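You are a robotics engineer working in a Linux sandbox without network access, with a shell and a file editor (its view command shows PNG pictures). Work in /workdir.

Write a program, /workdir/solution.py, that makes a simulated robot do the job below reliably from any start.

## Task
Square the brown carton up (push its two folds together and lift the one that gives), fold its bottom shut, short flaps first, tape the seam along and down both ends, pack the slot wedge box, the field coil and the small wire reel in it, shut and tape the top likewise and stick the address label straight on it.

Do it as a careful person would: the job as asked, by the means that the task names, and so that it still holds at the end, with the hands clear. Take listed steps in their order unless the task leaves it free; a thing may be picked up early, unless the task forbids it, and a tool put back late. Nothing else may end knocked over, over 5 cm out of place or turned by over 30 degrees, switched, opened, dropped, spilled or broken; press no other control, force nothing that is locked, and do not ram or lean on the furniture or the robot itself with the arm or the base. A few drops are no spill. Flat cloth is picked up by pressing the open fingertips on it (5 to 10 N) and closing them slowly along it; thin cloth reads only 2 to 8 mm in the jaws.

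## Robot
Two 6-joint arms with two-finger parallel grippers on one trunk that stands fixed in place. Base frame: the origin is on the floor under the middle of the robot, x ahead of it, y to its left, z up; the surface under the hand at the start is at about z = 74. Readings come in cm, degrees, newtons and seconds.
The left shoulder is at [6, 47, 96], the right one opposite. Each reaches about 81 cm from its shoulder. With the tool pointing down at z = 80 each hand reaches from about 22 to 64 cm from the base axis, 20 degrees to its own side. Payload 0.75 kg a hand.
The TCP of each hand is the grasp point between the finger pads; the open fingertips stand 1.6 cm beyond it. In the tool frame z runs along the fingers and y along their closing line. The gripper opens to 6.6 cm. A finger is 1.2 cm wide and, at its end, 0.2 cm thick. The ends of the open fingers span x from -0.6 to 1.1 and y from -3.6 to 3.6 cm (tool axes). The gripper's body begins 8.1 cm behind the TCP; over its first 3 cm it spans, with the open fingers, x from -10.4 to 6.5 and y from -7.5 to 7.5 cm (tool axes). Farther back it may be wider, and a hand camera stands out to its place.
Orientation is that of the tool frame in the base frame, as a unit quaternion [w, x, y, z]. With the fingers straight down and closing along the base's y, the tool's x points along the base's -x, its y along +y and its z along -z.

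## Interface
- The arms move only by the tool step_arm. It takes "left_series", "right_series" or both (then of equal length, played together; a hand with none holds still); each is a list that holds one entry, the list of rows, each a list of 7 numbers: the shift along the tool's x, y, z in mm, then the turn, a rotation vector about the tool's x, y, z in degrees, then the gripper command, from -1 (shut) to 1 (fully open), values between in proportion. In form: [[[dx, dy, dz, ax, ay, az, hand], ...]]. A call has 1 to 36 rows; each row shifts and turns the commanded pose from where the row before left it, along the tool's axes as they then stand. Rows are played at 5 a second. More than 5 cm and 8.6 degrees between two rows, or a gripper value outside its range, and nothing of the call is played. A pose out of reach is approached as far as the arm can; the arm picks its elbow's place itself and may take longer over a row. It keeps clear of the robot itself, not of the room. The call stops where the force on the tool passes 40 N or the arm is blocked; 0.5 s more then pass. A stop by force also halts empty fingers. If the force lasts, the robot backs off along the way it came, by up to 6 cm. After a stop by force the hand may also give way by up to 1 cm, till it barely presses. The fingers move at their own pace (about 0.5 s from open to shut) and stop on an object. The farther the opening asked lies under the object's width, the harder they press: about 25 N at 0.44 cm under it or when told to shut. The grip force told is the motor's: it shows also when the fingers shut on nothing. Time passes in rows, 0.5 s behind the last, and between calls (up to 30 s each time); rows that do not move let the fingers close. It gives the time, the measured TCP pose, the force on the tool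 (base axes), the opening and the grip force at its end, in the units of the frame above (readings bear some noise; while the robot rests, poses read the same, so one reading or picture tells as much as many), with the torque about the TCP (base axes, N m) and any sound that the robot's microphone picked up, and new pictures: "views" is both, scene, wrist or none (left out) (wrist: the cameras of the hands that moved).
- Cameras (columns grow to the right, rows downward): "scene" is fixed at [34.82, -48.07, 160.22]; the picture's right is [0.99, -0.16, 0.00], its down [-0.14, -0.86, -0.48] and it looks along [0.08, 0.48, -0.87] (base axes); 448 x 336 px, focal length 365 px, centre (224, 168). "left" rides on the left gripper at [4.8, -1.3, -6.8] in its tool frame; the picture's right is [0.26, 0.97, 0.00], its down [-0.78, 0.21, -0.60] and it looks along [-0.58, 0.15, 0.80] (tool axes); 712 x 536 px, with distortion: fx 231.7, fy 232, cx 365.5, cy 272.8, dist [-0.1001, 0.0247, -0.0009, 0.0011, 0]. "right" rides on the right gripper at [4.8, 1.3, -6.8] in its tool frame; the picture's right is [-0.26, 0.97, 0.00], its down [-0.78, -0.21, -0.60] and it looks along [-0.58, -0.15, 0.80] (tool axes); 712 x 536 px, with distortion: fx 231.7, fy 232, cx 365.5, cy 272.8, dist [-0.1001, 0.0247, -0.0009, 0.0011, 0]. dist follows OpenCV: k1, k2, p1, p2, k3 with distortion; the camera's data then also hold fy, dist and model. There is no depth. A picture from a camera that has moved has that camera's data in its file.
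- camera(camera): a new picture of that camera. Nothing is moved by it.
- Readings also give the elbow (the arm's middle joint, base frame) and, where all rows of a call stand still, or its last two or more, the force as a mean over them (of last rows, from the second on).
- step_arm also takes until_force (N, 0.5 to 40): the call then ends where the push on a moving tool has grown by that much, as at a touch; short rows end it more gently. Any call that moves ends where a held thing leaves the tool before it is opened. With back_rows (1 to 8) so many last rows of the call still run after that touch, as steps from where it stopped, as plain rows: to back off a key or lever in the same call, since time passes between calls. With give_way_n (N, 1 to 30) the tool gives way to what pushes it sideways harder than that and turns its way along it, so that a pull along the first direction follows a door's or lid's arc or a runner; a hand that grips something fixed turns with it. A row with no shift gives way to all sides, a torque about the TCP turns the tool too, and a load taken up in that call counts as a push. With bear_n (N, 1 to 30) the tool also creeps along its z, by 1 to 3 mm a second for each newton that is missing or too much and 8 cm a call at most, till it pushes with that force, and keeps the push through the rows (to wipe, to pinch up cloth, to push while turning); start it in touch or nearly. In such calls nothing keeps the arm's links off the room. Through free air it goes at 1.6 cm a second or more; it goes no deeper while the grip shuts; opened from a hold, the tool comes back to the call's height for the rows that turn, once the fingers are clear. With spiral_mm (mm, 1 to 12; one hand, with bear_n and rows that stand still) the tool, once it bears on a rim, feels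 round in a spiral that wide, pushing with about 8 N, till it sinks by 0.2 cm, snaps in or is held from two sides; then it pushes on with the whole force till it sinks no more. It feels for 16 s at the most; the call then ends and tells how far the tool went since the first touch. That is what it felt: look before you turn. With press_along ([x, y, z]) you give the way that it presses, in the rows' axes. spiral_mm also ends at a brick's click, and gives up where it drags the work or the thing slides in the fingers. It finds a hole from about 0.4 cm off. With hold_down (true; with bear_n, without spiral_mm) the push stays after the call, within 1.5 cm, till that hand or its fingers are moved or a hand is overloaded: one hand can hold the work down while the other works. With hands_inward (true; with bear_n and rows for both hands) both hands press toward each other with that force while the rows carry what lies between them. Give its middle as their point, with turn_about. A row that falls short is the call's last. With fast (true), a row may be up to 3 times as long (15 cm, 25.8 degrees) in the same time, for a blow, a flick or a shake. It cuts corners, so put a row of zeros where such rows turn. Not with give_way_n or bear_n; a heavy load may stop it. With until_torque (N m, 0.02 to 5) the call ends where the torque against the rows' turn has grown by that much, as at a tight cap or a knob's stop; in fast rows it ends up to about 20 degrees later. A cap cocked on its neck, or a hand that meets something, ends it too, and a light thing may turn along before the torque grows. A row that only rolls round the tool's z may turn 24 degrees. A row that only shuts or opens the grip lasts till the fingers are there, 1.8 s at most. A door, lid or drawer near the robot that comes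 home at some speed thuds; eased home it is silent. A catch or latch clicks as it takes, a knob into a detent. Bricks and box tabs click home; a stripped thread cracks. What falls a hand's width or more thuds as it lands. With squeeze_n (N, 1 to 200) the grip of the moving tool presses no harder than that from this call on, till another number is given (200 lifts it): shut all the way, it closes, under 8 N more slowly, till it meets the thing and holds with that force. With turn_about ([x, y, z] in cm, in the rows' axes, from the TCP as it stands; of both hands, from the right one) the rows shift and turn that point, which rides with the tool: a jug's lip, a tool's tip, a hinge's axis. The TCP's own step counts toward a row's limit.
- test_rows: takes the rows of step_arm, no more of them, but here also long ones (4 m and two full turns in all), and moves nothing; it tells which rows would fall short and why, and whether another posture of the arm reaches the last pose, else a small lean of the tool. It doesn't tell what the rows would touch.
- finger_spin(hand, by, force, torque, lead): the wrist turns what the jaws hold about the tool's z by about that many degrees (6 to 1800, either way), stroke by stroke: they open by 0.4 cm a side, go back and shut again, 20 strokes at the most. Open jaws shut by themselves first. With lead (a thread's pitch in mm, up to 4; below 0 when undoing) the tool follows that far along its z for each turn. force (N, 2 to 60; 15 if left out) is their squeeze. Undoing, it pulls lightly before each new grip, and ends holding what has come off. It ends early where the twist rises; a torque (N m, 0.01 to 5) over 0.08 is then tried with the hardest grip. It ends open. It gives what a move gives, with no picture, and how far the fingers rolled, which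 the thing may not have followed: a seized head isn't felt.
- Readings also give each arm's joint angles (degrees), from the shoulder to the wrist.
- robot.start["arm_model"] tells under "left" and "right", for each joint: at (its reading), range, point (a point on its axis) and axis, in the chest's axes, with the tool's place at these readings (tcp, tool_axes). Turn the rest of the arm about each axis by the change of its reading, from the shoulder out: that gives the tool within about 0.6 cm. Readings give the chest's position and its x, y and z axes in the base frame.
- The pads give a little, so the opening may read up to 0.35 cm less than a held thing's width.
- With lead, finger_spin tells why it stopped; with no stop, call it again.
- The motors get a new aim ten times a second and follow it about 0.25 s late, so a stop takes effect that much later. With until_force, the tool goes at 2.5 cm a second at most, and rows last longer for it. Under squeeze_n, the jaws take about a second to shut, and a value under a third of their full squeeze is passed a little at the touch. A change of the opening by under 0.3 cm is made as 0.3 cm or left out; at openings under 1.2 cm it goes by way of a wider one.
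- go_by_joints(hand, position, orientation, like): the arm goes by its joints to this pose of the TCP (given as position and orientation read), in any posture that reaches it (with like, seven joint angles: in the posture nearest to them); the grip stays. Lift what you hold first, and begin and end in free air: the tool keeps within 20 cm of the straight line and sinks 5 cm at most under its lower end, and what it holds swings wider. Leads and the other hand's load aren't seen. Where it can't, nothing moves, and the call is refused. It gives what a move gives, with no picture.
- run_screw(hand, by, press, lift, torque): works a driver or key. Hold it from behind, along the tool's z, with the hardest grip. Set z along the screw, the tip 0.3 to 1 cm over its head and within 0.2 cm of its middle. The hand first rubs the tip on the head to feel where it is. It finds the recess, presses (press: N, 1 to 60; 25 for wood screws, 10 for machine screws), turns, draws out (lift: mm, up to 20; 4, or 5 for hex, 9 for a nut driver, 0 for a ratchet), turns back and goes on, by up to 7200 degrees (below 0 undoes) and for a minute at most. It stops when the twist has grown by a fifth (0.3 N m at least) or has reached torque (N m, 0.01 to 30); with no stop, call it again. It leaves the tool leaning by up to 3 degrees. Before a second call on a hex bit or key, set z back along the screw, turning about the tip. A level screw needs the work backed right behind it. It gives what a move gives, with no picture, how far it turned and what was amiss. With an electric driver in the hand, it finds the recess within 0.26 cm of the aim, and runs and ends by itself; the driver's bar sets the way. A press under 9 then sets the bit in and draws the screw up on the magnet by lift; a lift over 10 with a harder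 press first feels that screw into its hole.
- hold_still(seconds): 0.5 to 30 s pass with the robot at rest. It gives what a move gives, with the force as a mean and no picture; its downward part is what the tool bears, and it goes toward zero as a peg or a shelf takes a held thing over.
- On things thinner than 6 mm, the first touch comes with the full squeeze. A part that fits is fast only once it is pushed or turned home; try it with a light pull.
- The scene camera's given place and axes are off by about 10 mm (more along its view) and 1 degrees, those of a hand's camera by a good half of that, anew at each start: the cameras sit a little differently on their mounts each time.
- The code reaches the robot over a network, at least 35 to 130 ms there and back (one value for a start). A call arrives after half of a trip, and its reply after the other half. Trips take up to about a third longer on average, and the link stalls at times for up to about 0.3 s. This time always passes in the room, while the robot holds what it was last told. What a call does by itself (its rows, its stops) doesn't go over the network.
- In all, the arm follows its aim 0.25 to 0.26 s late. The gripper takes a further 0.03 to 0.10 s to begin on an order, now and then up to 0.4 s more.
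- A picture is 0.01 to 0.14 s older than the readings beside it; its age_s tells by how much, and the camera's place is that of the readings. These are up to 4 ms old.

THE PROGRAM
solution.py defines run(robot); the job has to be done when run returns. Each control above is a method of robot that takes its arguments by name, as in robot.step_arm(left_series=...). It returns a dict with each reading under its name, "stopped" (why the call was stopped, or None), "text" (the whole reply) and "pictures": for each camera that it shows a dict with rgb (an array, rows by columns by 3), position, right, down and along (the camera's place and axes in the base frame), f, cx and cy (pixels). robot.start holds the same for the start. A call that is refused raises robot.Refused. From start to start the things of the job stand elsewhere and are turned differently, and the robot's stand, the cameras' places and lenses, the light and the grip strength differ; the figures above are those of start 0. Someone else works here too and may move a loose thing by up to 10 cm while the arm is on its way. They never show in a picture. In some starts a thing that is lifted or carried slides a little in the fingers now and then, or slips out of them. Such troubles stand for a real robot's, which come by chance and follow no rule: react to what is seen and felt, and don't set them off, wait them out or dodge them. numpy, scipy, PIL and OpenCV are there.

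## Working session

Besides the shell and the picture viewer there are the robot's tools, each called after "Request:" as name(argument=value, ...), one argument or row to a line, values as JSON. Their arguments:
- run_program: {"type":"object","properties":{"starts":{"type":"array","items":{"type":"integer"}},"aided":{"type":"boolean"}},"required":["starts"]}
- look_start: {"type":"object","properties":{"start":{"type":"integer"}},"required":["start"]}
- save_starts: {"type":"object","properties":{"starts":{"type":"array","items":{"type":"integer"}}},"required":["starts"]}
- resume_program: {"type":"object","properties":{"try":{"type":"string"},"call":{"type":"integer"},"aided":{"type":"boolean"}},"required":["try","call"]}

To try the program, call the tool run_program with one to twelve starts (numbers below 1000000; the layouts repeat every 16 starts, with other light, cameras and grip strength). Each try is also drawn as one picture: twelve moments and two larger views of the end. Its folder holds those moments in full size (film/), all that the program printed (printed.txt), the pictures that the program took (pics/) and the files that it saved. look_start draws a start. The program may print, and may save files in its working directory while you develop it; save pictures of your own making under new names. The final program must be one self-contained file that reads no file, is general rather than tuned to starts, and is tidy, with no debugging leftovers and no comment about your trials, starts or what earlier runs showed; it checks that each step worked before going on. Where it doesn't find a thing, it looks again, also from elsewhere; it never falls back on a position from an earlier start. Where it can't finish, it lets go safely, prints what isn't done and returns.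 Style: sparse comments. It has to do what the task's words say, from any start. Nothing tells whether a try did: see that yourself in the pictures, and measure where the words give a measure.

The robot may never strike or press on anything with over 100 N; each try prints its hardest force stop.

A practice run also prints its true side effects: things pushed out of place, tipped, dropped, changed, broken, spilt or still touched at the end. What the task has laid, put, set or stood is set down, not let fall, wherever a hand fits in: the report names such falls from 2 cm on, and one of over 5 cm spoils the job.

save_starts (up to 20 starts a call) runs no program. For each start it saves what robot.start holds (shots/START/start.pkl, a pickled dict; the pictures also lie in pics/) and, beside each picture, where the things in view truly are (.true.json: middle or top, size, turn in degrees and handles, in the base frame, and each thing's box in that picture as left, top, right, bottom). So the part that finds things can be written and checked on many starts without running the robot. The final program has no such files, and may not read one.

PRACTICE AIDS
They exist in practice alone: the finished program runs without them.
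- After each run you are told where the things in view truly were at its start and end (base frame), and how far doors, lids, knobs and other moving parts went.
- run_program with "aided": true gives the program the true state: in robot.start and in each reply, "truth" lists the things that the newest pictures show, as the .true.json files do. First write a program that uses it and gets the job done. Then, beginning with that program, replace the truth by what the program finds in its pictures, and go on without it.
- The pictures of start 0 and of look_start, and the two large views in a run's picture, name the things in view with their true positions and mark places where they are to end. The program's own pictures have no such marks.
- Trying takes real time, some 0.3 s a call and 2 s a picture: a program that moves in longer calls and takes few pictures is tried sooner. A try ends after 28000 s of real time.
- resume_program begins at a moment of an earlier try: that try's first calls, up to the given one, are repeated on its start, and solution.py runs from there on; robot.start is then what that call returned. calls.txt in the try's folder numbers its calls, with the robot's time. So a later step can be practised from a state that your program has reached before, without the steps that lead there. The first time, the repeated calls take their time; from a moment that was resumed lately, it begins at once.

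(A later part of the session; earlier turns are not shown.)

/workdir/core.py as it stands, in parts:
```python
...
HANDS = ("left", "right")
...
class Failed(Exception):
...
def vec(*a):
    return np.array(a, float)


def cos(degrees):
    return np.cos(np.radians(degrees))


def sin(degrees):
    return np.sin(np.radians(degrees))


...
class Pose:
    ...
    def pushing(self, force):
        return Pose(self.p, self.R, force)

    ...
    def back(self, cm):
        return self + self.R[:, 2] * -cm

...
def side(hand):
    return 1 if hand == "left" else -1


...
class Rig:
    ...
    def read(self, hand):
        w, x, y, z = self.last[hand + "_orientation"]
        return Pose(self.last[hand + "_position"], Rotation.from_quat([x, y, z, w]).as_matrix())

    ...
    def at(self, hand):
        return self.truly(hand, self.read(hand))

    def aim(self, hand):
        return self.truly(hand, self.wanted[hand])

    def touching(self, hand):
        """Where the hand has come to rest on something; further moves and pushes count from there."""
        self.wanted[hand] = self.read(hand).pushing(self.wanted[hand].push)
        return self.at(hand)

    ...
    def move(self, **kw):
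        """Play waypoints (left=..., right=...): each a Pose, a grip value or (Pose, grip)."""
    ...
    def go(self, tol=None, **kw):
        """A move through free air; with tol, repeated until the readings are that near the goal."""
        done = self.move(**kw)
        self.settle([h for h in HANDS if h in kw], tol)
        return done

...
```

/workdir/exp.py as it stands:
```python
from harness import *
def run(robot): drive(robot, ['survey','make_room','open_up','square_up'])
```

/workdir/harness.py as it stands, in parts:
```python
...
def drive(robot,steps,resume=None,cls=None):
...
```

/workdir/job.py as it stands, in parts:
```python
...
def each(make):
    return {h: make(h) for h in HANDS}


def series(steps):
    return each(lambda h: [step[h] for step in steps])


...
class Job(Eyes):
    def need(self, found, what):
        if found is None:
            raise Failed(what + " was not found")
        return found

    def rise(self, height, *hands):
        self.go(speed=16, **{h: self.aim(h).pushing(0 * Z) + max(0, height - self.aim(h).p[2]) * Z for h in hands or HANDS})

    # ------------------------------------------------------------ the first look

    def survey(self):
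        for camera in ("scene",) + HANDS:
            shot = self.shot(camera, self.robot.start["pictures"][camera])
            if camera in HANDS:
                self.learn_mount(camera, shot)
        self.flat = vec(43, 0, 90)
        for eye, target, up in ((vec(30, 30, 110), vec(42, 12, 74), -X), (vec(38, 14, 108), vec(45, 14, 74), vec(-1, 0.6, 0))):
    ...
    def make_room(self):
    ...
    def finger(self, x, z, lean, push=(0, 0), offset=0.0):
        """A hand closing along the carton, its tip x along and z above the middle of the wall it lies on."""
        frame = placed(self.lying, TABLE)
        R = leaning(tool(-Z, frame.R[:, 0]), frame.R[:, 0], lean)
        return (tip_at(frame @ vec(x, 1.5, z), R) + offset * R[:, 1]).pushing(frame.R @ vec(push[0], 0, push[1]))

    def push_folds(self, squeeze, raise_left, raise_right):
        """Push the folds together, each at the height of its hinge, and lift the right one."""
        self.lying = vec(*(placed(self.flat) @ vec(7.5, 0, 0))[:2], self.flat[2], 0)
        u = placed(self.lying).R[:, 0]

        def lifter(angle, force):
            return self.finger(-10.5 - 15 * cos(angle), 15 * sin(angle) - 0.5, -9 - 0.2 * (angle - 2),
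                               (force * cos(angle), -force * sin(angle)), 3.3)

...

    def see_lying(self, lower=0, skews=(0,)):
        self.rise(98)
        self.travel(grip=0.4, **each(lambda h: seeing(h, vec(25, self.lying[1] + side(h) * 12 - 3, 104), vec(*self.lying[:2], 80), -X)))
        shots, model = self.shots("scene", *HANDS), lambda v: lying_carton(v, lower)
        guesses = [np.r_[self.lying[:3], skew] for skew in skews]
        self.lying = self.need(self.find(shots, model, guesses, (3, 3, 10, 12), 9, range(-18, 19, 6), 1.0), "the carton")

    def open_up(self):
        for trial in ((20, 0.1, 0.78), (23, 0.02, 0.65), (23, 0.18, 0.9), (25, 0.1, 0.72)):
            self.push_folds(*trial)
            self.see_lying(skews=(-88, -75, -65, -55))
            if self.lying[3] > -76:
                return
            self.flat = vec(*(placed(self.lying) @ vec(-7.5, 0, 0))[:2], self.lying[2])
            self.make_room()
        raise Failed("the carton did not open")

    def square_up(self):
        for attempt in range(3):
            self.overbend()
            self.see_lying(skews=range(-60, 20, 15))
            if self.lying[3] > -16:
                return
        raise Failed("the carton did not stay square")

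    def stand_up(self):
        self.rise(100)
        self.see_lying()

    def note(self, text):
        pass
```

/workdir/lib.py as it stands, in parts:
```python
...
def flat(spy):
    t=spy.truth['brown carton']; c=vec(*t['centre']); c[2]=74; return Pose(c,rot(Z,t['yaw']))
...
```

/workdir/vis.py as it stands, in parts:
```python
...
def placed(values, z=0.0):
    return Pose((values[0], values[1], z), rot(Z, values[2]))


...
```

Request:
run_program(
  starts=[0,13,5],
  aided=true,
)

```text
start 0: the program ran to its end; ended at 73 s after 58 calls; force stops 1, the hardest at 40 N; side effects: none; picture: runs/076_start0/film.png
truly, at the start (base frame, cm): brown carton middle [41.8, 6.2, 74.2], turned -72.0 degrees; slot wedge box middle [42.2, 31.7, 76.1], turned -101.0 degrees; brown carton inside top [37.5, 4.9, 81.8], turned -72.0 degrees; field coil middle [51.9, 34.7, 76.2], turned -101.0 degrees; small wire reel middle [50.1, 25.1, 76.5], turned -101.0 degrees; address label middle [34.2, -33.2, 81.5], turned -80.0 degrees; brown carton back bottom flap middle [38.0, -10.8, 75.1], turned to 0.0 degrees (shut 90.0, open 0.0); packing board middle [46.9, 30.8, 74.3], turned -101.0 degrees; brown carton back wall middle [46.4, -8.0, 75.1], turned to 178.0 degrees (shut 90.0, open 0.0); brown carton front bottom flap middle [33.3, 3.5, 74.2], turned to 0.0 degrees (shut 90.0, open 0.0); brown carton left top flap middle [48.9, 11.8, 74.8], turned to 0.0 degrees (shut 90.0, open 0.0); brown carton left bottom flap middle [32.8, 6.5, 74.8], turned to 0.0 degrees (shut 90.0, open 0.0); brown carton left wall middle [40.8, 9.1, 74.8], turned to 2.0 degrees (shut 90.0, open 0.0); brown carton front top flap middle [50.2, 9.0, 74.2], turned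 to 0.0 degrees (shut 90.0, open 0.0); brown carton back top flap middle [54.9, -5.2, 75.1], turned to 0.0 degrees (shut 90.0, open 0.0); label feeder middle [37.4, -32.7, 77.7], turned -80.0 degrees
truly, at the end (base frame, cm): brown carton middle [42.3, 23.8, 78.4], turned -86.0 degrees; slot wedge box middle [41.2, 38.6, 76.1], turned -91.0 degrees; brown carton inside top [37.3, 21.3, 85.2], turned -86.0 degrees; address label middle [34.2, -33.2, 81.5], turned -80.0 degrees; brown carton left bottom flap middle [33.4, 25.9, 81.1], turned to 0.1 degrees (shut 90.0, open 0.0); brown carton back bottom flap middle [34.1, 8.3, 77.9], turned to -0.3 degrees (shut 90.0, open 0.0); brown carton left wall middle [41.9, 26.2, 81.9], turned to 17.7 degrees (shut 90.0, open 0.0); brown carton front bottom flap middle [33.5, 23.4, 77.6], turned to 0.9 degrees (shut 90.0, open 0.0); brown carton back wall middle [43.0, 8.7, 78.7], turned to 162.3 degrees (shut 90.0, open 0.0); brown carton right bottom flap middle [35.0, 5.9, 74.4], turned to 1.4 degrees (shut 90.0, open 0.0); brown carton left top flap middle [50.3, 26.6, 82.7], turned to 0.2 degrees (shut 90.0, open 0.0); brown carton back top flap middle [51.8, 9.1, 79.6], turned to 0.1 degrees (shut 90.0, open 0.0); brown carton front top flap middle [51.2, 24.2, 79.2], turned to 0.2 degrees (shut 90.0, open 0.0); label feeder middle [37.4, -32.7, 77.7], turned -80.0 degrees; packing board middle [46.9, 30.8, 74.3], turned -101.0 degrees; blue tape gun middle [54.5, -35.5, 76.9], turned 87.0 degrees
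truly, parts that move: brown carton back bottom flap turns from 90 (shut) to 0 (open) degrees: 0 at the start, -0.3 to 0 on the way, -0.3 at the end; brown carton back wall turns from 90 (shut) to 0 (open) degrees: 178 at the start, 102.7 to 178 on the way, 162.3 at the end; brown carton front bottom flap turns from 90 (shut) to 0 (open) degrees: 0 at the start, 0 to 0.9 on the way, 0.9 at the end; brown carton left top flap turns from 90 (shut) to 0 (open) degrees: 0 at the start, 0 to 0.2 on the way, 0.2 at the end; brown carton left bottom flap turns from 90 (shut) to 0 (open) degrees: 0 at the start, 0 to 0.1 on the way, 0.1 at the end; brown carton left wall turns from 90 (shut) to 0 (open) degrees: 2 at the start, 2 to 77.4 on the way, 17.7 at the end; brown carton front top flap turns from 90 (shut) to 0 (open) degrees: 0 at the start, 0 to 0.4 on the way, 0.2 at the end; brown carton back top flap turns from 90 (shut) to 0 (open) degrees: 0 at the start, 0 to 0.1 on the way, 0.1 at the end

start 13: the program ran to its end; ended at 92 s after 78 calls; force stops 1, the hardest at 40 N; side effects: none; picture: runs/076_start13/film.png
truly, at the start (base frame, cm): brown carton middle [44.2, 6.5, 74.2], turned -95.0 degrees; slot wedge box middle [41.1, 31.1, 76.1], turned -72.0 degrees; brown carton inside top [39.8, 6.8, 81.8], turned -95.0 degrees; field coil middle [48.1, 38.5, 76.2], turned -72.0 degrees; small wire reel middle [51.2, 29.2, 76.5], turned -72.0 degrees; address label middle [34.0, -30.5, 81.5], turned -77.0 degrees; brown carton back bottom flap middle [34.2, -7.8, 75.1], turned to 0.0 degrees (shut 90.0, open 0.0); brown carton front bottom flap middle [35.4, 7.2, 74.2], turned to 0.0 degrees (shut 90.0, open 0.0); brown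 carton left bottom flap middle [36.0, 10.2, 74.8], turned to 0.0 degrees (shut 90.0, open 0.0); brown carton back wall middle [43.0, -8.5, 75.1], turned to 178.0 degrees (shut 90.0, open 0.0); brown carton left wall middle [44.4, 9.5, 74.8], turned to 2.0 degrees (shut 90.0, open 0.0); packing board middle [45.7, 32.6, 74.3], turned -72.0 degrees; brown carton back top flap middle [51.9, -9.2, 75.1], turned to 0.0 degrees (shut 90.0, open 0.0); label feeder middle [37.2, -29.7, 77.7], turned -77.0 degrees; brown carton front top flap middle [53.1, 5.8, 74.2], turned to 0.0 degrees (shut 90.0, open 0.0); brown carton left top flap middle [52.9, 8.8, 74.8], turned to 0.0 degrees (shut 90.0, open 0.0)
truly, at the end (base frame, cm): brown carton middle [45.1, 21.5, 74.8], turned -93.0 degrees; slot wedge box middle [42.0, 37.2, 76.1], turned -73.0 degrees; brown carton inside top [40.7, 21.3, 82.5], turned -93.0 degrees; field coil middle [48.1, 38.5, 76.2], turned -71.0 degrees; small wire reel middle [51.9, 34.3, 76.5], turned -68.0 degrees; address label middle [34.0, -30.5, 81.5], turned -77.0 degrees; brown carton back bottom flap middle [35.5, 7.3, 78.1], turned to 0.3 degrees (shut 90.0, open 0.0); brown carton left bottom flap middle [36.8, 25.1, 77.3], turned to 0.4 degrees (shut 90.0, open 0.0); brown carton back wall middle [44.3, 6.8, 78.1], turned to 165.3 degrees (shut 90.0, open 0.0); brown carton right bottom flap middle [35.7, 4.1, 75.6], turned to -0.0 degrees (shut 90.0, open 0.0); brown carton front bottom flap middle [36.3, 22.0, 74.8], turned to 0.0 degrees (shut 90.0, open 0.0); brown carton left wall middle [45.3, 24.7, 77.3], turned to 14.7 degrees (shut 90.0, open 0.0); brown carton right wall middle [44.2, 3.6, 75.6], turned to 14.7 degrees (shut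 90.0, open 0.0); label feeder middle [37.2, -29.7, 77.7], turned -77.0 degrees; brown carton back top flap middle [53.2, 6.3, 78.1], turned to 0.3 degrees (shut 90.0, open 0.0); brown carton left top flap middle [53.8, 24.2, 77.3], turned to 0.4 degrees (shut 90.0, open 0.0)
truly, parts that move: brown carton back bottom flap turns from 90 (shut) to 0 (open) degrees: 0 at the start, 0 to 0.3 on the way, 0.3 at the end; brown carton front bottom flap turns from 90 (shut) to 0 (open) degrees: 0 at the start, -0.1 to 0.4 on the way, 0 at the end; brown carton left bottom flap turns from 90 (shut) to 0 (open) degrees: 0 at the start, 0 to 0.4 on the way, 0.4 at the end; brown carton back wall turns from 90 (shut) to 0 (open) degrees: 178 at the start, 101.2 to 178 on the way, 165.3 at the end; brown carton left wall turns from 90 (shut) to 0 (open) degrees: 2 at the start, 2 to 78.8 on the way, 14.7 at the end; brown carton back top flap turns from 90 (shut) to 0 (open) degrees: 0 at the start, 0 to 0.3 on the way, 0.3 at the end; brown carton front top flap turns from 90 (shut) to 0 (open) degrees: 0 at the start, 0 to 0.1 on the way, 0.1 at the end; brown carton left top flap turns from 90 (shut) to 0 (open) degrees: 0 at the start, 0 to 0.7 on the way, 0.4 at the end

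start 5: the program ran to its end; ended at 70 s after 58 calls; force stops 1, the hardest at 40 N; side effects: none; picture: runs/076_start5/film.png
truly, at the start (base frame, cm): brown carton middle [41.8, 6.2, 74.2], turned -79.0 degrees; slot wedge box middle [42.3, 30.9, 76.1], turned -99.0 degrees; brown carton inside top [37.5, 5.4, 81.8], turned -79.0 degrees; field coil middle [52.0, 34.2, 76.2], turned -99.0 degrees; small wire reel middle [50.4, 24.5, 76.5], turned -99.0 degrees; address label middle [36.5, -31.8, 81.5], turned -102.0 degrees; packing board middle [47.0, 30.1, 74.3], turned -99.0 degrees; brown carton left wall middle [41.3, 9.2, 74.8], turned to 2.0 degrees (shut 90.0, open 0.0); brown carton back bottom flap middle [36.0, -10.2, 75.1], turned to 0.0 degrees (shut 90.0, open 0.0); brown carton left top flap middle [49.6, 10.8, 74.8], turned to 0.0 degrees (shut 90.0, open 0.0); brown carton left bottom flap middle [32.9, 7.5, 74.8], turned to 0.0 degrees (shut 90.0, open 0.0); brown carton front bottom flap middle [33.1, 4.5, 74.2], turned to 0.0 degrees (shut 90.0, open 0.0); brown carton front top flap middle [50.6, 7.9, 74.2], turned to 0.0 degrees (shut 90.0, open 0.0); brown carton back wall middle [44.7, -8.5, 75.1], turned to 178.0 degrees (shut 90.0, open 0.0); brown carton back top flap middle [53.4, -6.8, 75.1], turned to 0.0 degrees (shut 90.0, open 0.0); label feeder middle [39.7, -32.5, 77.7], turned -102.0 degrees
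truly, at the end (base frame, cm): brown carton middle [42.3, 22.7, 78.4], turned -83.0 degrees; slot wedge box middle [41.3, 38.6, 76.1], turned -93.0 degrees; brown carton inside top [37.5, 19.8, 85.2], turned -83.0 degrees; address label middle [36.5, -31.8, 81.5], turned -102.0 degrees; brown carton left bottom flap middle [33.3, 24.2, 81.3], turned to -0.0 degrees (shut 90.0, open 0.0); brown carton left wall middle [41.8, 25.0, 82.1], turned to 18.5 degrees (shut 90.0, open 0.0); brown carton back bottom flap middle [35.0, 6.8, 78.0], turned to -0.3 degrees (shut 90.0, open 0.0); brown carton front bottom flap middle [33.5, 21.8, 77.7], turned to 1.1 degrees (shut 90.0, open 0.0); brown carton back wall middle [43.8, 7.6, 78.8], turned to 161.5 degrees (shut 90.0, open 0.0); brown carton left top flap middle [50.2, 25.9, 82.8], turned to 0.2 degrees (shut 90.0, open 0.0); brown carton right bottom flap middle [35.9, 4.5, 74.4], turned to 1.4 degrees (shut 90.0, open 0.0); brown carton back top flap middle [52.6, 8.5, 79.5], turned to 0.1 degrees (shut 90.0, open 0.0); brown carton front top flap middle [51.1, 23.5, 79.2], turned to 0.3 degrees (shut 90.0, open 0.0); label feeder middle [39.7, -32.5, 77.7], turned -102.0 degrees; packing board middle [47.0, 30.1, 74.3], turned -99.0 degrees; blue tape gun middle [56.9, -38.9, 76.9], turned 90.0 degrees
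truly, parts that move: brown carton left wall turns from 90 (shut) to 0 (open) degrees: 2 at the start, 2 to 78.9 on the way, 18.5 at the end; brown carton back bottom flap turns from 90 (shut) to 0 (open) degrees: 0 at the start, -0.3 to 0 on the way, -0.3 at the end; brown carton left top flap turns from 90 (shut) to 0 (open) degrees: 0 at the start, 0 to 0.2 on the way, 0.2 at the end; brown carton left bottom flap turns from 90 (shut) to 0 (open) degrees: 0 at the start, 0 to 0.1 on the way, -0 at the end; brown carton front bottom flap turns from 90 (shut) to 0 (open) degrees: 0 at the start, 0 to 1.1 on the way, 1.1 at the end; brown carton front top flap turns from 90 (shut) to 0 (open) degrees: 0 at the start, 0 to 0.3 on the way, 0.3 at the end; brown carton back wall turns from 90 (shut) to 0 (open) degrees: 178 at the start, 101.1 to 178 on the way, 161.5 at the end; brown carton back top flap turns from 90 (shut) to 0 (open) degrees: 0 at the start, 0 to 0.1 on the way, 0.1 at the end
```

```bash
cd /workdir; for d in runs/076_start*; do echo "== $d"; sed -n '/>> open_up/,$p' $d/log.txt | grep -E '~|FIT|FAIL|stopped|>>' | cut -c1-190; done
```

```text
== runs/076_start0
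>> open_up
   ~ touched [np.float64(0.07), np.float64(0.07)] {'left': np.float64(0.11763495249932135), 'right': np.float64(0.9590150197234653)} #25 baw=178 | carton [43.0 6.3 74.2] yaw -90 tilt 0 lag [
   ~ lifted #27 baw=169.8 lew=10.2 | carton [43.0 6.3 74.2] yaw -91 tilt 0 lag [-0.1 0.1 0.0] [0.4 0.1 0.7]
   ~ 42 #29 baw=139.9 lew=40.2 | carton [43.1 6.3 74.2] yaw -90 tilt 0 lag [-0.1 -0.0 0.1] [-0.1 0.4 0.4]
   ~ 78 #31 baw=102.7 lew=77.4 riw=77.4 | carton [43.2 6.2 74.2] yaw -90 tilt 0 lag [-0.1 -0.1 0.1] [-0.3 0.4 -0.0]
   FIT box [37, 38, 39] [43.2 6.5 90.0 -68.2] grade 0.93 [[279, 284], [190, 233], [253, 257]] surprise 18
>> square_up
#42 mv t=55.2 | L[41.8 17.1 75.2] F[3 -2 1] w0.0 | R[42.0 -10.2 86.7] F[3 1 4] w6.6 stopped in row 12 (left hand): the force on the tool passed its limit at 40 N (the readings are from after
   ~ 72 #43 baw=134.2 lew=45.8 | carton [43.9 5.7 74.9] yaw -90 tilt 4 lag [0.0 0.0 0.0] [0.0 0.0 0.0]
   ~ pressed #45 baw=130.6 lew=49.4 | carton [44.7 6.9 74.6] yaw -90 tilt 2 lag [-0.9 -1.2 0.1] [-1.1 2.1 1.8]
   ~ alone #47 baw=158.8 lew=21.2 | carton [42.7 14.9 78.0] yaw -89 tilt 15 lag [0.0 0.0 0.0] [1.5 -0.2 2.5]
   ~ 110 #49 baw=154.5 lew=25.5 | carton [43.0 20.6 77.5] yaw -87 tilt 14 lag [-0.1 -0.0 -0.1] [0.5 1.0 2.9]
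   ~ 134 #51 baw=155.7 lew=24.3 | carton [42.4 24.4 77.5] yaw -87 tilt 13 lag [-0.1 -0.0 -0.2] [0.4 1.0 2.6]
   ~ free #53 baw=162.3 lew=17.7 | carton [42.3 23.8 78.4] yaw -86 tilt 19 lag [-0.2 -0.0 -0.3] [0.0 0.0 0.0]
   FIT box [56, 57, 58] [43.1 10.0 93.9 -2.8] grade 0.44 [[158, 306], [27, 208], [140, 233]] surprise 8
FAILED square_up the carton was not found 
== runs/076_start13
>> open_up
   ~ touched [np.float64(0.02), np.float64(-0.0)] {'left': np.float64(-0.08502198073134934), 'right': np.float64(1.0059038760076067)} #25 baw=178 | carton [43.5 8.0 74.2] yaw -90 tilt 0 lag 
   ~ lifted #27 baw=178 | carton [43.3 7.9 74.8] yaw -91 tilt 3 lag [-0.0 0.2 -0.0] [0.7 0.2 1.0]
   ~ 42 #29 baw=178 | carton [44.0 8.8 76.7] yaw -89 tilt 14 lag [-0.3 -0.4 0.1] [-1.0 2.1 1.2]
   FIT box [34, 35, 36] [43.7 7.9 89.4 -89.2] grade 0.99 [[367, 371], [245, 248], [289, 291]] surprise 33
   FIT flat_carton [38, 39, 40] [43.5 0.3 89.8] grade 0.99 [[250, 254], [132, 134], [150, 150]] surprise 1
   ~ touched [np.float64(0.05), np.float64(-0.02)] {'left': np.float64(-0.17050415596795745), 'right': np.float64(0.8082624157635735)} #45 baw=178 | carton [44.0 8.5 74.2] yaw -90 tilt 0 lag
   ~ lifted #47 baw=178 | carton [43.9 8.5 74.7] yaw -91 tilt 3 lag [-0.1 0.2 -0.0] [0.6 0.2 1.3]
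   ~ 42 #49 baw=142.1 lew=37.9 | carton [44.3 8.4 74.2] yaw -90 tilt 0 lag [-0.2 0.1 0.0] [-0.6 1.0 0.9]
   ~ 78 #51 baw=101.2 lew=78.8 riw=78.8 | carton [44.4 8.3 74.3] yaw -89 tilt 1 lag [-0.2 0.1 0.1] [-0.9 0.5 -0.3]
   FIT box [57, 58, 59] [44.1 8.4 89.6 -68.7] grade 0.96 [[238, 242], [234, 251], [277, 287]] surprise 22
>> square_up
#62 mv t=75.6 | L[44.3 16.9 75.7] F[8 -4 -3] w0.0 | R[44.0 -9.8 88.1] F[-2 -4 3] w6.6 stopped in row 14 (left hand): the force on the tool passed its limit at 40 N (the readings are from aft
   ~ 72 #63 baw=128.1 lew=51.9 | carton [45.1 5.2 74.8] yaw -92 tilt 3 lag [0.0 0.0 0.0] [0.0 0.0 0.0]
   ~ pressed #65 baw=126.5 lew=53.5 | carton [45.9 5.9 74.8] yaw -88 tilt 3 lag [-0.2 -0.5 0.1] [-2.1 2.2 0.9]
   ~ alone #67 baw=159.1 lew=20.9 | carton [44.2 15.2 76.2] yaw -91 tilt 8 lag [0.0 0.0 0.0] [0.7 -0.9 1.5]
   ~ 110 #69 baw=132.9 lew=47.1 | carton [44.4 16.5 74.8] yaw -91 tilt 0 lag [-0.0 0.0 -0.1] [-0.2 0.7 2.1]
   ~ 134 #71 baw=146 lew=34 | carton [45.4 21.7 74.8] yaw -92 tilt 0 lag [-0.0 0.0 -0.1] [-0.9 0.8 1.6]
   ~ free #73 baw=165.3 lew=14.7 riw=14.7 | carton [45.1 21.5 74.8] yaw -93 tilt 4 lag [-0.1 -0.0 -0.2] [0.0 0.0 0.0]
   FIT box [76, 77, 78] [44.7 7.5 87.4 -9.3] grade 0.27 [[79, 197], [47, 357], [108, 303]] surprise 12
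FAILED square_up the carton was not found 
== runs/076_start5
>> open_up
   ~ touched [np.float64(-0.09), np.float64(-0.12)] {'left': np.float64(0.10062682908165357), 'right': np.float64(1.0395043390524552)} #25 baw=178 | pe gun [56.9 -38.9 76.9] yaw 90 tilt 0 la
   ~ lifted #27 baw=178 | pe gun [56.9 -38.9 76.9] yaw 90 tilt 0 lag [-0.0 0.1 -0.0] [0.3 0.3 0.8]
   ~ 42 #29 baw=140 lew=40 |  lag [-0.0 0.1 0.0] [-0.3 0.6 0.5]
   ~ 78 #31 baw=101.1 lew=78.9 riw=78.9 | carton [43.2 6.1 74.3] yaw -89 tilt 1 lag [-0.1 0.1 0.0] [-0.4 0.4 -0.1]
   FIT box [37, 38, 39] [43.6 6.8 90.5 -67.9] grade 0.92 [[229, 270], [218, 236], [276, 282]] surprise 22
>> square_up
#42 mv t=52.8 | L[42.9 17.1 75.9] F[3 -2 -0] w0.0 | R[42.2 -10.5 86.4] F[2 1 3] w6.6 stopped in row 12 (left hand): the force on the tool passed its limit at 40 N (the readings are from afte
   ~ 72 #43 baw=131.8 lew=48.2 | carton [43.7 5.2 74.8] yaw -90 tilt 3 lag [0.0 0.0 0.0] [0.0 0.0 0.0]
   ~ pressed #45 baw=130.4 lew=49.6 | carton [44.4 6.0 74.7] yaw -87 tilt 3 lag [-0.3 -0.6 0.1] [-1.5 2.8 1.7]
   ~ alone #47 baw=158.3 lew=21.7 | carton [43.0 14.7 78.0] yaw -89 tilt 15 lag [0.0 0.0 0.0] [1.5 -0.2 2.4]
   ~ 110 #49 baw=153.7 lew=26.3 | carton [43.1 20.2 77.4] yaw -87 tilt 14 lag [-0.1 -0.0 -0.2] [0.4 1.2 2.7]
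   ~ 134 #51 baw=155.7 lew=24.3 | carton [42.6 24.3 77.5] yaw -86 tilt 13 lag [-0.2 -0.0 -0.3] [0.3 1.0 2.6]
   ~ free #53 baw=161.5 lew=18.5 | carton [42.3 22.7 78.4] yaw -83 tilt 19 lag [-0.2 -0.0 -0.4] [0.0 0.0 0.0]
   FIT box [56, 57, 58] [44.8 8.4 94.5 -4.5] grade 0.33 [[76, 252], [63, 353], [151, 281]] surprise 23
FAILED square_up the carton was not found 
```

```bash
cd /workdir && python3 - <<'EOF'
s=open('job.py').read()
a=s.index('    def push_folds(self'); b=s.index('    def see_lying(self')
new='''    def push_folds(self, raise_left, raise_right):
        """Push the folds together at the height of their hinges, lift the right one and take it far past square."""
        self.lying = vec(*(placed(self.flat) @ vec(7.5, 0, 0))[:2], self.flat[2], -88)
        u = placed(self.lying).R[:, 0]

        def lifter(angle, force=0):
            push = force * max(cos(angle), -0.1), -force * sin(angle)
            return self.finger(-10.5 - 15 * cos(angle), 15 * sin(angle) - 0.5, -9 - 0.18 * (angle - 2), push, 3.3)

        home = dict(left=self.finger(10.7, 0.1, 33), right=lifter(2))
        apart = lambda gap, left, right: dict(left=home["left"] + gap * u + left * Z, right=home["right"] - gap * u + right * Z)
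        self.go(**each(lambda h: [(apart(0.7, 10, 10)[h], -side(h)), apart(0.7, 1.5, 1.5)[h]]))
        table = self.land(**apart(0.7, 0.2, 0.3))
        heights = table["left"] - home["left"].p[2] + raise_left, table["right"] - home["right"].p[2] + raise_right
        self.move(speed=2, **apart(0.7, *heights))
        self.move(speed=3, **each(lambda h: apart(0, *heights)[h].pushing(-side(h) * 6 * u)), rest=1)
        stop, shift = self.touching("left"), self.touching("right").p - home["right"].p
        self.note("touched %.2f %.2f table %.2f %.2f" % (*[self.at(h).p[2] - table[h] for h in HANDS], *[table[h] - home[h].p[2] for h in HANDS]))

        def both(angle, force):
            return dict(left=stop.pushing(-force * cos(angle) * u), right=lifter(angle, force) + shift)

        self.move(speed=3, **series([both(2, 10), both(8, 10)]), rest=1)
        self.note("10N")
        self.move(speed=3, **series([both(8, 14), both(8, 17), both(8, 21), both(13, 21)]))
        self.note("lifted")
        self.move(speed=6, **series([both(25, 12), both(42, 9)]))
        self.note("42")
        if sum(side(h) * (self.at(h).p - self.aim(h).p) @ u for h in HANDS) > 1.5:
            self.move(speed=7, **series([both(33, 3), both(24, 0)]))
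            self.go(left=[stop.pushing(0 * Z) + 0.5 * u + Z, stop.back(6).pushing(0 * Z)],
                    right=[lifter(a) + shift - 2 * u + z * Z for a, z in ((14, 0), (4, 0.5), (4, 9))])
            return
        self.move(speed=7, **series([both(55, 9), both(67, 9), both(77, 10)]))
        self.note("77")
        stop = stop.pushing(0 * Z)
        self.go(left=[stop + 0.5 * u + 0.5 * Z, stop.back(7) + u, self.finger(21, 21, 20)])
        self.note("alone")
        self.move(speed=6, right=[lifter(a, f) + shift for a, f in ((88, 10), (99, 10), (110, 9))])
        self.note("110")
        self.move(speed=6, right=[lifter(a, f) + shift for a, f in ((122, 8), (135, 8))], rest=5)
        self.note("135")
        self.go(speed=7, right=[lifter(a) + shift + (135 - a) / 40 * Z for a in (126, 114, 102, 90)] + [lifter(85) + 9 * Z])
        self.note("free")

'''
s=s[:a]+new+s[b:]
a=s.index('    def open_up(self'); b=s.index('    def stand_up(self')
s=s[:a]+'''    def square_up(self):
        for raises in ((0.17, 0.83), (0.1, 0.7), (0.25, 0.95), (0.17, 0.8)):
            self.push_folds(*raises)
            self.see_lying(skews=(-88, -70, -50, -35, -20, -5, 10))
            if self.lying[3] > -78:
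                return
            self.flat = vec(*(placed(self.lying) @ vec(-7.5, 0, 0))[:2], self.lying[2])
            self.make_room()
        raise Failed("the carton did not open")

'''+s[b:]
s=s.replace('''    # ------------------------------------------------------------ the first look''','''    def land(self, **poses):
        """Go on down from these poses until each hand stands on something; gives the hands' heights."""
        hands = list(poses)
        self.move(speed=3, **poses)
        for _ in range(7):
            before = {h: self.at(h).p[2] for h in poses}
            poses = {h: pose - 0.3 * Z for h, pose in poses.items()}
            self.move(speed=3, **poses)
            poses = {h: pose for h, pose in poses.items() if before[h] - self.at(h).p[2] > 0.12}
            if not poses:
                break
        return {h: self.touching(h).p[2] for h in hands}

    # ------------------------------------------------------------ the first look''')
open('job.py','w').write(s)
open('exp.py','w').write("from harness import *\ndef run(robot): drive(robot, ['survey','make_room','square_up'])\n")
EOF
python3 dry.py 8; python3 dry.py 0; python3 dry.py 13
```

```text
dry ok: calls 44 rows 179
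dry ok: calls 44 rows 179
dry ok: calls 44 rows 179DRY call 1 left room/pos/q 49.27050438009505 [41.7 31.1 98.5] [23.   7.1 95.6  2.  76.7 22.5] jump 2 q2 -13
DRY call 1 left room/pos/q 47.9131057101864 [42.  25.3 98. ] [30.2 12.9 88.6  2.  78.1 29.5] jump 3 q2 -13
DRY call 1 left room/pos/q 33.055136817419054 [ 34.7  23.7 107.7] [37.8  1.6 84.8  2.2 92.9 37.5] jump 3 q2 -13
```

Request:
run_program(
  starts=[13,5,2,7],
  aided=true,
)

```text
start 13: the program ran to its end; ended at 54 s after 49 calls; force stops 0; side effects: none; picture: runs/077_start13/film.png
truly, at the start (base frame, cm): brown carton middle [44.2, 6.5, 74.2], turned -95.0 degrees; slot wedge box middle [41.1, 31.1, 76.1], turned -72.0 degrees; brown carton inside top [39.8, 6.8, 81.8], turned -95.0 degrees; field coil middle [48.1, 38.5, 76.2], turned -72.0 degrees; small wire reel middle [51.2, 29.2, 76.5], turned -72.0 degrees; address label middle [34.0, -30.5, 81.5], turned -77.0 degrees; brown carton back bottom flap middle [34.2, -7.8, 75.1], turned to 0.0 degrees (shut 90.0, open 0.0); brown carton front bottom flap middle [35.4, 7.2, 74.2], turned to 0.0 degrees (shut 90.0, open 0.0); brown carton left bottom flap middle [36.0, 10.2, 74.8], turned to 0.0 degrees (shut 90.0, open 0.0); brown carton back wall middle [43.0, -8.5, 75.1], turned to 178.0 degrees (shut 90.0, open 0.0); brown carton left wall middle [44.4, 9.5, 74.8], turned to 2.0 degrees (shut 90.0, open 0.0); packing board middle [45.7, 32.6, 74.3], turned -72.0 degrees; brown carton back top flap middle [51.9, -9.2, 75.1], turned to 0.0 degrees (shut 90.0, open 0.0); label feeder middle [37.2, -29.7, 77.7], turned -77.0 degrees; brown carton front top flap middle [53.1, 5.8, 74.2], turned to 0.0 degrees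 (shut 90.0, open 0.0); brown carton left top flap middle [52.9, 8.8, 74.8], turned to 0.0 degrees (shut 90.0, open 0.0)
truly, at the end (base frame, cm): brown carton middle [42.6, 16.2, 76.0], turned -91.0 degrees; slot wedge box middle [41.1, 31.1, 76.1], turned -72.0 degrees; brown carton inside top [38.1, 15.0, 83.6], turned -91.0 degrees; field coil middle [48.1, 38.5, 76.2], turned -72.0 degrees; small wire reel middle [51.2, 29.2, 76.5], turned -72.0 degrees; address label middle [34.0, -30.5, 81.5], turned -77.0 degrees; brown carton left bottom flap middle [34.2, 19.4, 79.7], turned to 0.0 degrees (shut 90.0, open 0.0); brown carton back bottom flap middle [33.4, 1.7, 79.5], turned to 0.0 degrees (shut 90.0, open 0.0); brown carton left wall middle [42.7, 19.2, 79.8], turned to 21.9 degrees (shut 90.0, open 0.0); brown carton back wall middle [42.3, 1.5, 79.5], turned to 158.1 degrees (shut 90.0, open 0.0); brown carton front bottom flap middle [33.8, 16.4, 76.0], turned to 0.3 degrees (shut 90.0, open 0.0); brown carton right bottom flap middle [33.7, -1.3, 75.8], turned to 1.1 degrees (shut 90.0, open 0.0); brown carton right wall middle [42.2, -1.5, 75.7], turned to 21.9 degrees (shut 90.0, open 0.0); brown carton left top flap middle [51.2, 19.0, 79.7], turned to 0.0 degrees (shut 90.0, open 0.0); brown carton back top flap middle [51.2, 1.3, 79.5], turned to 0.0 degrees (shut 90.0, open 0.0); brown carton right top flap middle [50.7, -1.7, 75.8], turned to 0.8 degrees (shut 90.0, open 0.0)
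truly, parts that move: brown carton back bottom flap turns from 90 (shut) to 0 (open) degrees: 0 at the start, 0 to 0 on the way, 0 at the end; brown carton front bottom flap turns from 90 (shut) to 0 (open) degrees: 0 at the start, 0 to 0.3 on the way, 0.3 at the end; brown carton left bottom flap turns from 90 (shut) to 0 (open) degrees: 0 at the start, 0 to 0 on the way, 0 at the end; brown carton back wall turns from 90 (shut) to 0 (open) degrees: 178 at the start, 103.6 to 178 on the way, 158.1 at the end; brown carton left wall turns from 90 (shut) to 0 (open) degrees: 2 at the start, 2 to 76.4 on the way, 21.9 at the end; brown carton back top flap turns from 90 (shut) to 0 (open) degrees: 0 at the start, 0 to 0 on the way, 0 at the end; brown carton front top flap turns from 90 (shut) to 0 (open) degrees: 0 at the start, 0 to 0.5 on the way, 0.5 at the end; brown carton left top flap turns from 90 (shut) to 0 (open) degrees: 0 at the start, 0 to 0 on the way, 0 at the end

start 5: the program ran to its end; ended at 53 s after 48 calls; force stops 0; side effects: none; picture: runs/077_start5/film.png
truly, at the start (base frame, cm): brown carton middle [41.8, 6.2, 74.2], turned -79.0 degrees; slot wedge box middle [42.3, 30.9, 76.1], turned -99.0 degrees; brown carton inside top [37.5, 5.4, 81.8], turned -79.0 degrees; field coil middle [52.0, 34.2, 76.2], turned -99.0 degrees; small wire reel middle [50.4, 24.5, 76.5], turned -99.0 degrees; address label middle [36.5, -31.8, 81.5], turned -102.0 degrees; packing board middle [47.0, 30.1, 74.3], turned -99.0 degrees; brown carton left wall middle [41.3, 9.2, 74.8], turned to 2.0 degrees (shut 90.0, open 0.0); brown carton back bottom flap middle [36.0, -10.2, 75.1], turned to 0.0 degrees (shut 90.0, open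 0.0); brown carton left top flap middle [49.6, 10.8, 74.8], turned to 0.0 degrees (shut 90.0, open 0.0); brown carton left bottom flap middle [32.9, 7.5, 74.8], turned to 0.0 degrees (shut 90.0, open 0.0); brown carton front bottom flap middle [33.1, 4.5, 74.2], turned to 0.0 degrees (shut 90.0, open 0.0); brown carton front top flap middle [50.6, 7.9, 74.2], turned to 0.0 degrees (shut 90.0, open 0.0); brown carton back wall middle [44.7, -8.5, 75.1], turned to 178.0 degrees (shut 90.0, open 0.0); brown carton back top flap middle [53.4, -6.8, 75.1], turned to 0.0 degrees (shut 90.0, open 0.0); label feeder middle [39.7, -32.5, 77.7], turned -102.0 degrees
truly, at the end (base frame, cm): brown carton middle [42.8, 6.2, 74.2], turned -89.0 degrees; slot wedge box middle [42.4, 30.8, 76.1], turned -99.0 degrees; field coil middle [52.0, 34.2, 76.2], turned -99.0 degrees; small wire reel middle [50.4, 24.5, 76.5], turned -99.0 degrees; address label middle [36.5, -31.8, 81.5], turned -102.0 degrees; brown carton back bottom flap middle [34.0, 3.7, 89.4], turned to 0.0 degrees (shut 90.0, open 0.0); brown carton right bottom flap middle [34.5, -5.8, 81.7], turned to 0.0 degrees (shut 90.0, open 0.0); brown carton left bottom flap middle [34.2, 15.6, 81.8], turned to 0.0 degrees (shut 90.0, open 0.0); brown carton back wall middle [42.9, 3.8, 89.4], turned to 99.3 degrees (shut 90.0, open 0.0); brown carton right wall middle [43.0, -5.7, 81.7], turned to 80.7 degrees (shut 90.0, open 0.0); brown carton left wall middle [42.7, 15.7, 81.8], turned to 80.7 degrees (shut 90.0, open 0.0); brown carton back top flap middle [51.7, 3.9, 89.4], turned to 0.0 degrees (shut 90.0, open 0.0); brown carton right top flap middle [51.5, -5.5, 81.7], turned to -0.0 degrees (shut 90.0, open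 0.0); brown carton left top flap middle [51.2, 15.8, 81.8], turned to 0.0 degrees (shut 90.0, open 0.0); brown carton front bottom flap middle [33.9, 6.1, 74.2], turned to 0.1 degrees (shut 90.0, open 0.0); packing board middle [47.0, 30.1, 74.3], turned -99.0 degrees
truly, parts that move: brown carton left wall turns from 90 (shut) to 0 (open) degrees: 2 at the start, 2 to 135 on the way, 80.7 at the end; brown carton back bottom flap turns from 90 (shut) to 0 (open) degrees: 0 at the start, 0 to 0 on the way, 0 at the end; brown carton left top flap turns from 90 (shut) to 0 (open) degrees: 0 at the start, 0 to 0 on the way, 0 at the end; brown carton left bottom flap turns from 90 (shut) to 0 (open) degrees: 0 at the start, 0 to 0 on the way, 0 at the end; brown carton front bottom flap turns from 90 (shut) to 0 (open) degrees: 0 at the start, 0 to 0.1 on the way, 0.1 at the end; brown carton front top flap turns from 90 (shut) to 0 (open) degrees: 0 at the start, 0 to 0.1 on the way, 0.1 at the end; brown carton back wall turns from 90 (shut) to 0 (open) degrees: 178 at the start, 45 to 178 on the way, 99.3 at the end; brown carton back top flap turns from 90 (shut) to 0 (open) degrees: 0 at the start, 0 to 0 on the way, 0 at the end

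start 2: the program ran to its end; ended at 8 s after 8 calls; force stops 0; side effects: none; picture: runs/077_start2/film.png
truly, at the start (base frame, cm): brown carton middle [42.0, 6.8, 74.2], turned -101.0 degrees; slot wedge box middle [40.4, 31.4, 76.1], turned -91.0 degrees; brown carton inside top [37.7, 7.6, 81.8], turned -101.0 degrees; field coil middle [49.5, 36.1, 76.2], turned -91.0 degrees; small wire reel middle [49.4, 26.3, 76.5], turned -91.0 degrees; address label middle [36.4, -35.7, 81.5], turned -56.0 degrees; packing board middle [45.2, 31.3, 74.3], turned -91.0 degrees; brown carton back bottom flap middle [30.5, -6.3, 75.1], turned to 0.0 degrees (shut 90.0, open 0.0); brown carton back wall middle [39.2, -7.9, 75.1], turned to 178.0 degrees (shut 90.0, open 0.0); brown carton left wall middle [42.6, 9.7, 74.8], turned to 2.0 degrees (shut 90.0, open 0.0); brown carton left bottom flap middle [34.3, 11.3, 74.8], turned to 0.0 degrees (shut 90.0, open 0.0); brown carton left top flap middle [50.9, 8.2, 74.8], turned to 0.0 degrees (shut 90.0, open 0.0); brown carton front bottom flap middle [33.3, 8.4, 74.2], turned to 0.0 degrees (shut 90.0, open 0.0); brown carton back top flap middle [48.0, -9.6, 75.1], turned to 0.0 degrees (shut 90.0, open 0.0); brown carton front top flap middle [50.8, 5.1, 74.2], turned to 0.0 degrees (shut 90.0, open 0.0); label feeder middle [39.1, -33.8, 77.7], turned -56.0 degrees
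truly, at the end (base frame, cm): slot wedge box middle [40.4, 31.4, 76.1], turned -91.0 degrees; brown carton inside top [37.7, 7.6, 81.8], turned -101.0 degrees; field coil middle [49.5, 36.1, 76.2], turned -91.0 degrees; small wire reel middle [49.4, 26.3, 76.5], turned -91.0 degrees; address label middle [36.4, -35.7, 81.5], turned -56.0 degrees; brown carton left wall middle [42.6, 9.7, 74.8], turned to 2.0 degrees (shut 90.0, open 0.0); brown carton back top flap middle [48.0, -9.6, 75.1], turned to 0.0 degrees (shut 90.0, open 0.0); brown carton back wall middle [39.2, -7.9, 75.1], turned to 178.0 degrees (shut 90.0, open 0.0); brown carton left top flap middle [50.9, 8.2, 74.8], turned to 0.0 degrees (shut 90.0, open 0.0); brown carton left bottom flap middle [34.3, 11.3, 74.8], turned to 0.0 degrees (shut 90.0, open 0.0); brown carton front top flap middle [50.8, 5.1, 74.2], turned to 0.0 degrees (shut 90.0, open 0.0); brown carton front bottom flap middle [33.3, 8.4, 74.2], turned to 0.0 degrees (shut 90.0, open 0.0); brown carton back bottom flap middle [30.5, -6.3, 75.1], turned to 0.0 degrees (shut 90.0, open 0.0); label feeder middle [39.1, -33.8, 77.7], turned -56.0 degrees; packing board middle [45.2, 31.3, 74.3], turned -91.0 degrees; blue tape gun middle [59.4, -39.9, 76.9], turned 98.0 degrees
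truly, parts that move: brown carton back bottom flap turns from 90 (shut) to 0 (open) degrees: 0 at the start, 0 to 0 on the way, 0 at the end; brown carton back wall turns from 90 (shut) to 0 (open) degrees: 178 at the start, 178 to 178 on the way, 178 at the end; brown carton left wall turns from 90 (shut) to 0 (open) degrees: 2 at the start, 2 to 2 on the way, 2 at the end; brown carton left bottom flap turns from 90 (shut) to 0 (open) degrees: 0 at the start, 0 to 0 on the way, 0 at the end; brown carton left top flap turns from 90 (shut) to 0 (open) degrees: 0 at the start, 0 to 0 on the way, 0 at the end; brown carton front bottom flap turns from 90 (shut) to 0 (open) degrees: 0 at the start, 0 to 0 on the way, 0 at the end; brown carton back top flap turns from 90 (shut) to 0 (open) degrees: 0 at the start, 0 to 0 on the way, 0 at the end; brown carton front top flap turns from 90 (shut) to 0 (open) degrees: 0 at the start, 0 to 0 on the way, 0 at the end

start 7: the program ran to its end; ended at 55 s after 49 calls; force stops 0; side effects: none; picture: runs/077_start7/film.png
truly, at the start (base frame, cm): brown carton middle [43.4, 7.6, 74.2], turned -73.0 degrees; slot wedge box middle [41.4, 30.9, 76.1], turned -90.0 degrees; brown carton inside top [39.1, 6.3, 81.8], turned -73.0 degrees; field coil middle [50.4, 35.8, 76.2], turned -90.0 degrees; small wire reel middle [50.4, 26.0, 76.5], turned -90.0 degrees; address label middle [36.4, -30.2, 81.5], turned -77.0 degrees; packing board middle [46.2, 30.9, 74.3], turned -90.0 degrees; brown carton left wall middle [42.5, 10.5, 74.8], turned to 2.0 degrees (shut 90.0, open 0.0); brown carton back bottom flap middle [39.3, -9.3, 75.1], turned to 0.0 degrees (shut 90.0, open 0.0); brown carton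 left top flap middle [50.6, 13.0, 74.8], turned to 0.0 degrees (shut 90.0, open 0.0); brown carton front bottom flap middle [34.9, 5.0, 74.2], turned to 0.0 degrees (shut 90.0, open 0.0); brown carton left bottom flap middle [34.3, 8.0, 74.8], turned to 0.0 degrees (shut 90.0, open 0.0); brown carton front top flap middle [51.8, 10.2, 74.2], turned to 0.0 degrees (shut 90.0, open 0.0); brown carton back wall middle [47.8, -6.7, 75.1], turned to 178.0 degrees (shut 90.0, open 0.0); label feeder middle [39.6, -29.5, 77.7], turned -77.0 degrees; brown carton back top flap middle [56.3, -4.1, 75.1], turned to 0.0 degrees (shut 90.0, open 0.0)
truly, at the end (base frame, cm): brown carton middle [42.2, 8.2, 74.2], turned -90.0 degrees; slot wedge box middle [41.5, 30.9, 76.1], turned -89.0 degrees; field coil middle [50.4, 35.8, 76.2], turned -90.0 degrees; small wire reel middle [50.4, 26.0, 76.5], turned -90.0 degrees; address label middle [36.4, -30.2, 81.5], turned -77.0 degrees; brown carton back bottom flap middle [33.3, 5.9, 89.4], turned to 0.0 degrees (shut 90.0, open 0.0); brown carton left bottom flap middle [33.8, 17.7, 81.8], turned to 0.0 degrees (shut 90.0, open 0.0); brown carton right bottom flap middle [33.6, -3.6, 81.7], turned to 0.0 degrees (shut 90.0, open 0.0); brown carton back wall middle [42.2, 5.8, 89.4], turned to 99.1 degrees (shut 90.0, open 0.0); brown carton right wall middle [42.1, -3.7, 81.7], turned to 80.9 degrees (shut 90.0, open 0.0); brown carton left wall middle [42.3, 17.7, 81.8], turned to 80.9 degrees (shut 90.0, open 0.0); brown carton back top flap middle [51.1, 5.8, 89.4], turned to 0.0 degrees (shut 90.0, open 0.0); brown carton right top flap middle [50.6, -3.7, 81.7], turned to -0.0 degrees (shut 90.0, open 0.0); brown carton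 left top flap middle [50.7, 17.6, 81.8], turned to 1.3 degrees (shut 90.0, open 0.0); brown carton front bottom flap middle [33.3, 8.2, 74.2], turned to 0.1 degrees (shut 90.0, open 0.0); packing board middle [46.2, 30.9, 74.3], turned -90.0 degrees
truly, parts that move: brown carton left wall turns from 90 (shut) to 0 (open) degrees: 2 at the start, 2 to 135 on the way, 80.9 at the end; brown carton back bottom flap turns from 90 (shut) to 0 (open) degrees: 0 at the start, 0 to 0 on the way, 0 at the end; brown carton left top flap turns from 90 (shut) to 0 (open) degrees: 0 at the start, 0 to 1.3 on the way, 1.3 at the end; brown carton front bottom flap turns from 90 (shut) to 0 (open) degrees: 0 at the start, 0 to 0.1 on the way, 0.1 at the end; brown carton left bottom flap turns from 90 (shut) to 0 (open) degrees: 0 at the start, 0 to 0 on the way, 0 at the end; brown carton front top flap turns from 90 (shut) to 0 (open) degrees: 0 at the start, 0 to 0 on the way, 0 at the end; brown carton back wall turns from 90 (shut) to 0 (open) degrees: 178 at the start, 45 to 178 on the way, 99.1 at the end; brown carton back top flap turns from 90 (shut) to 0 (open) degrees: 0 at the start, 0 to 0 on the way, 0 at the end
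```

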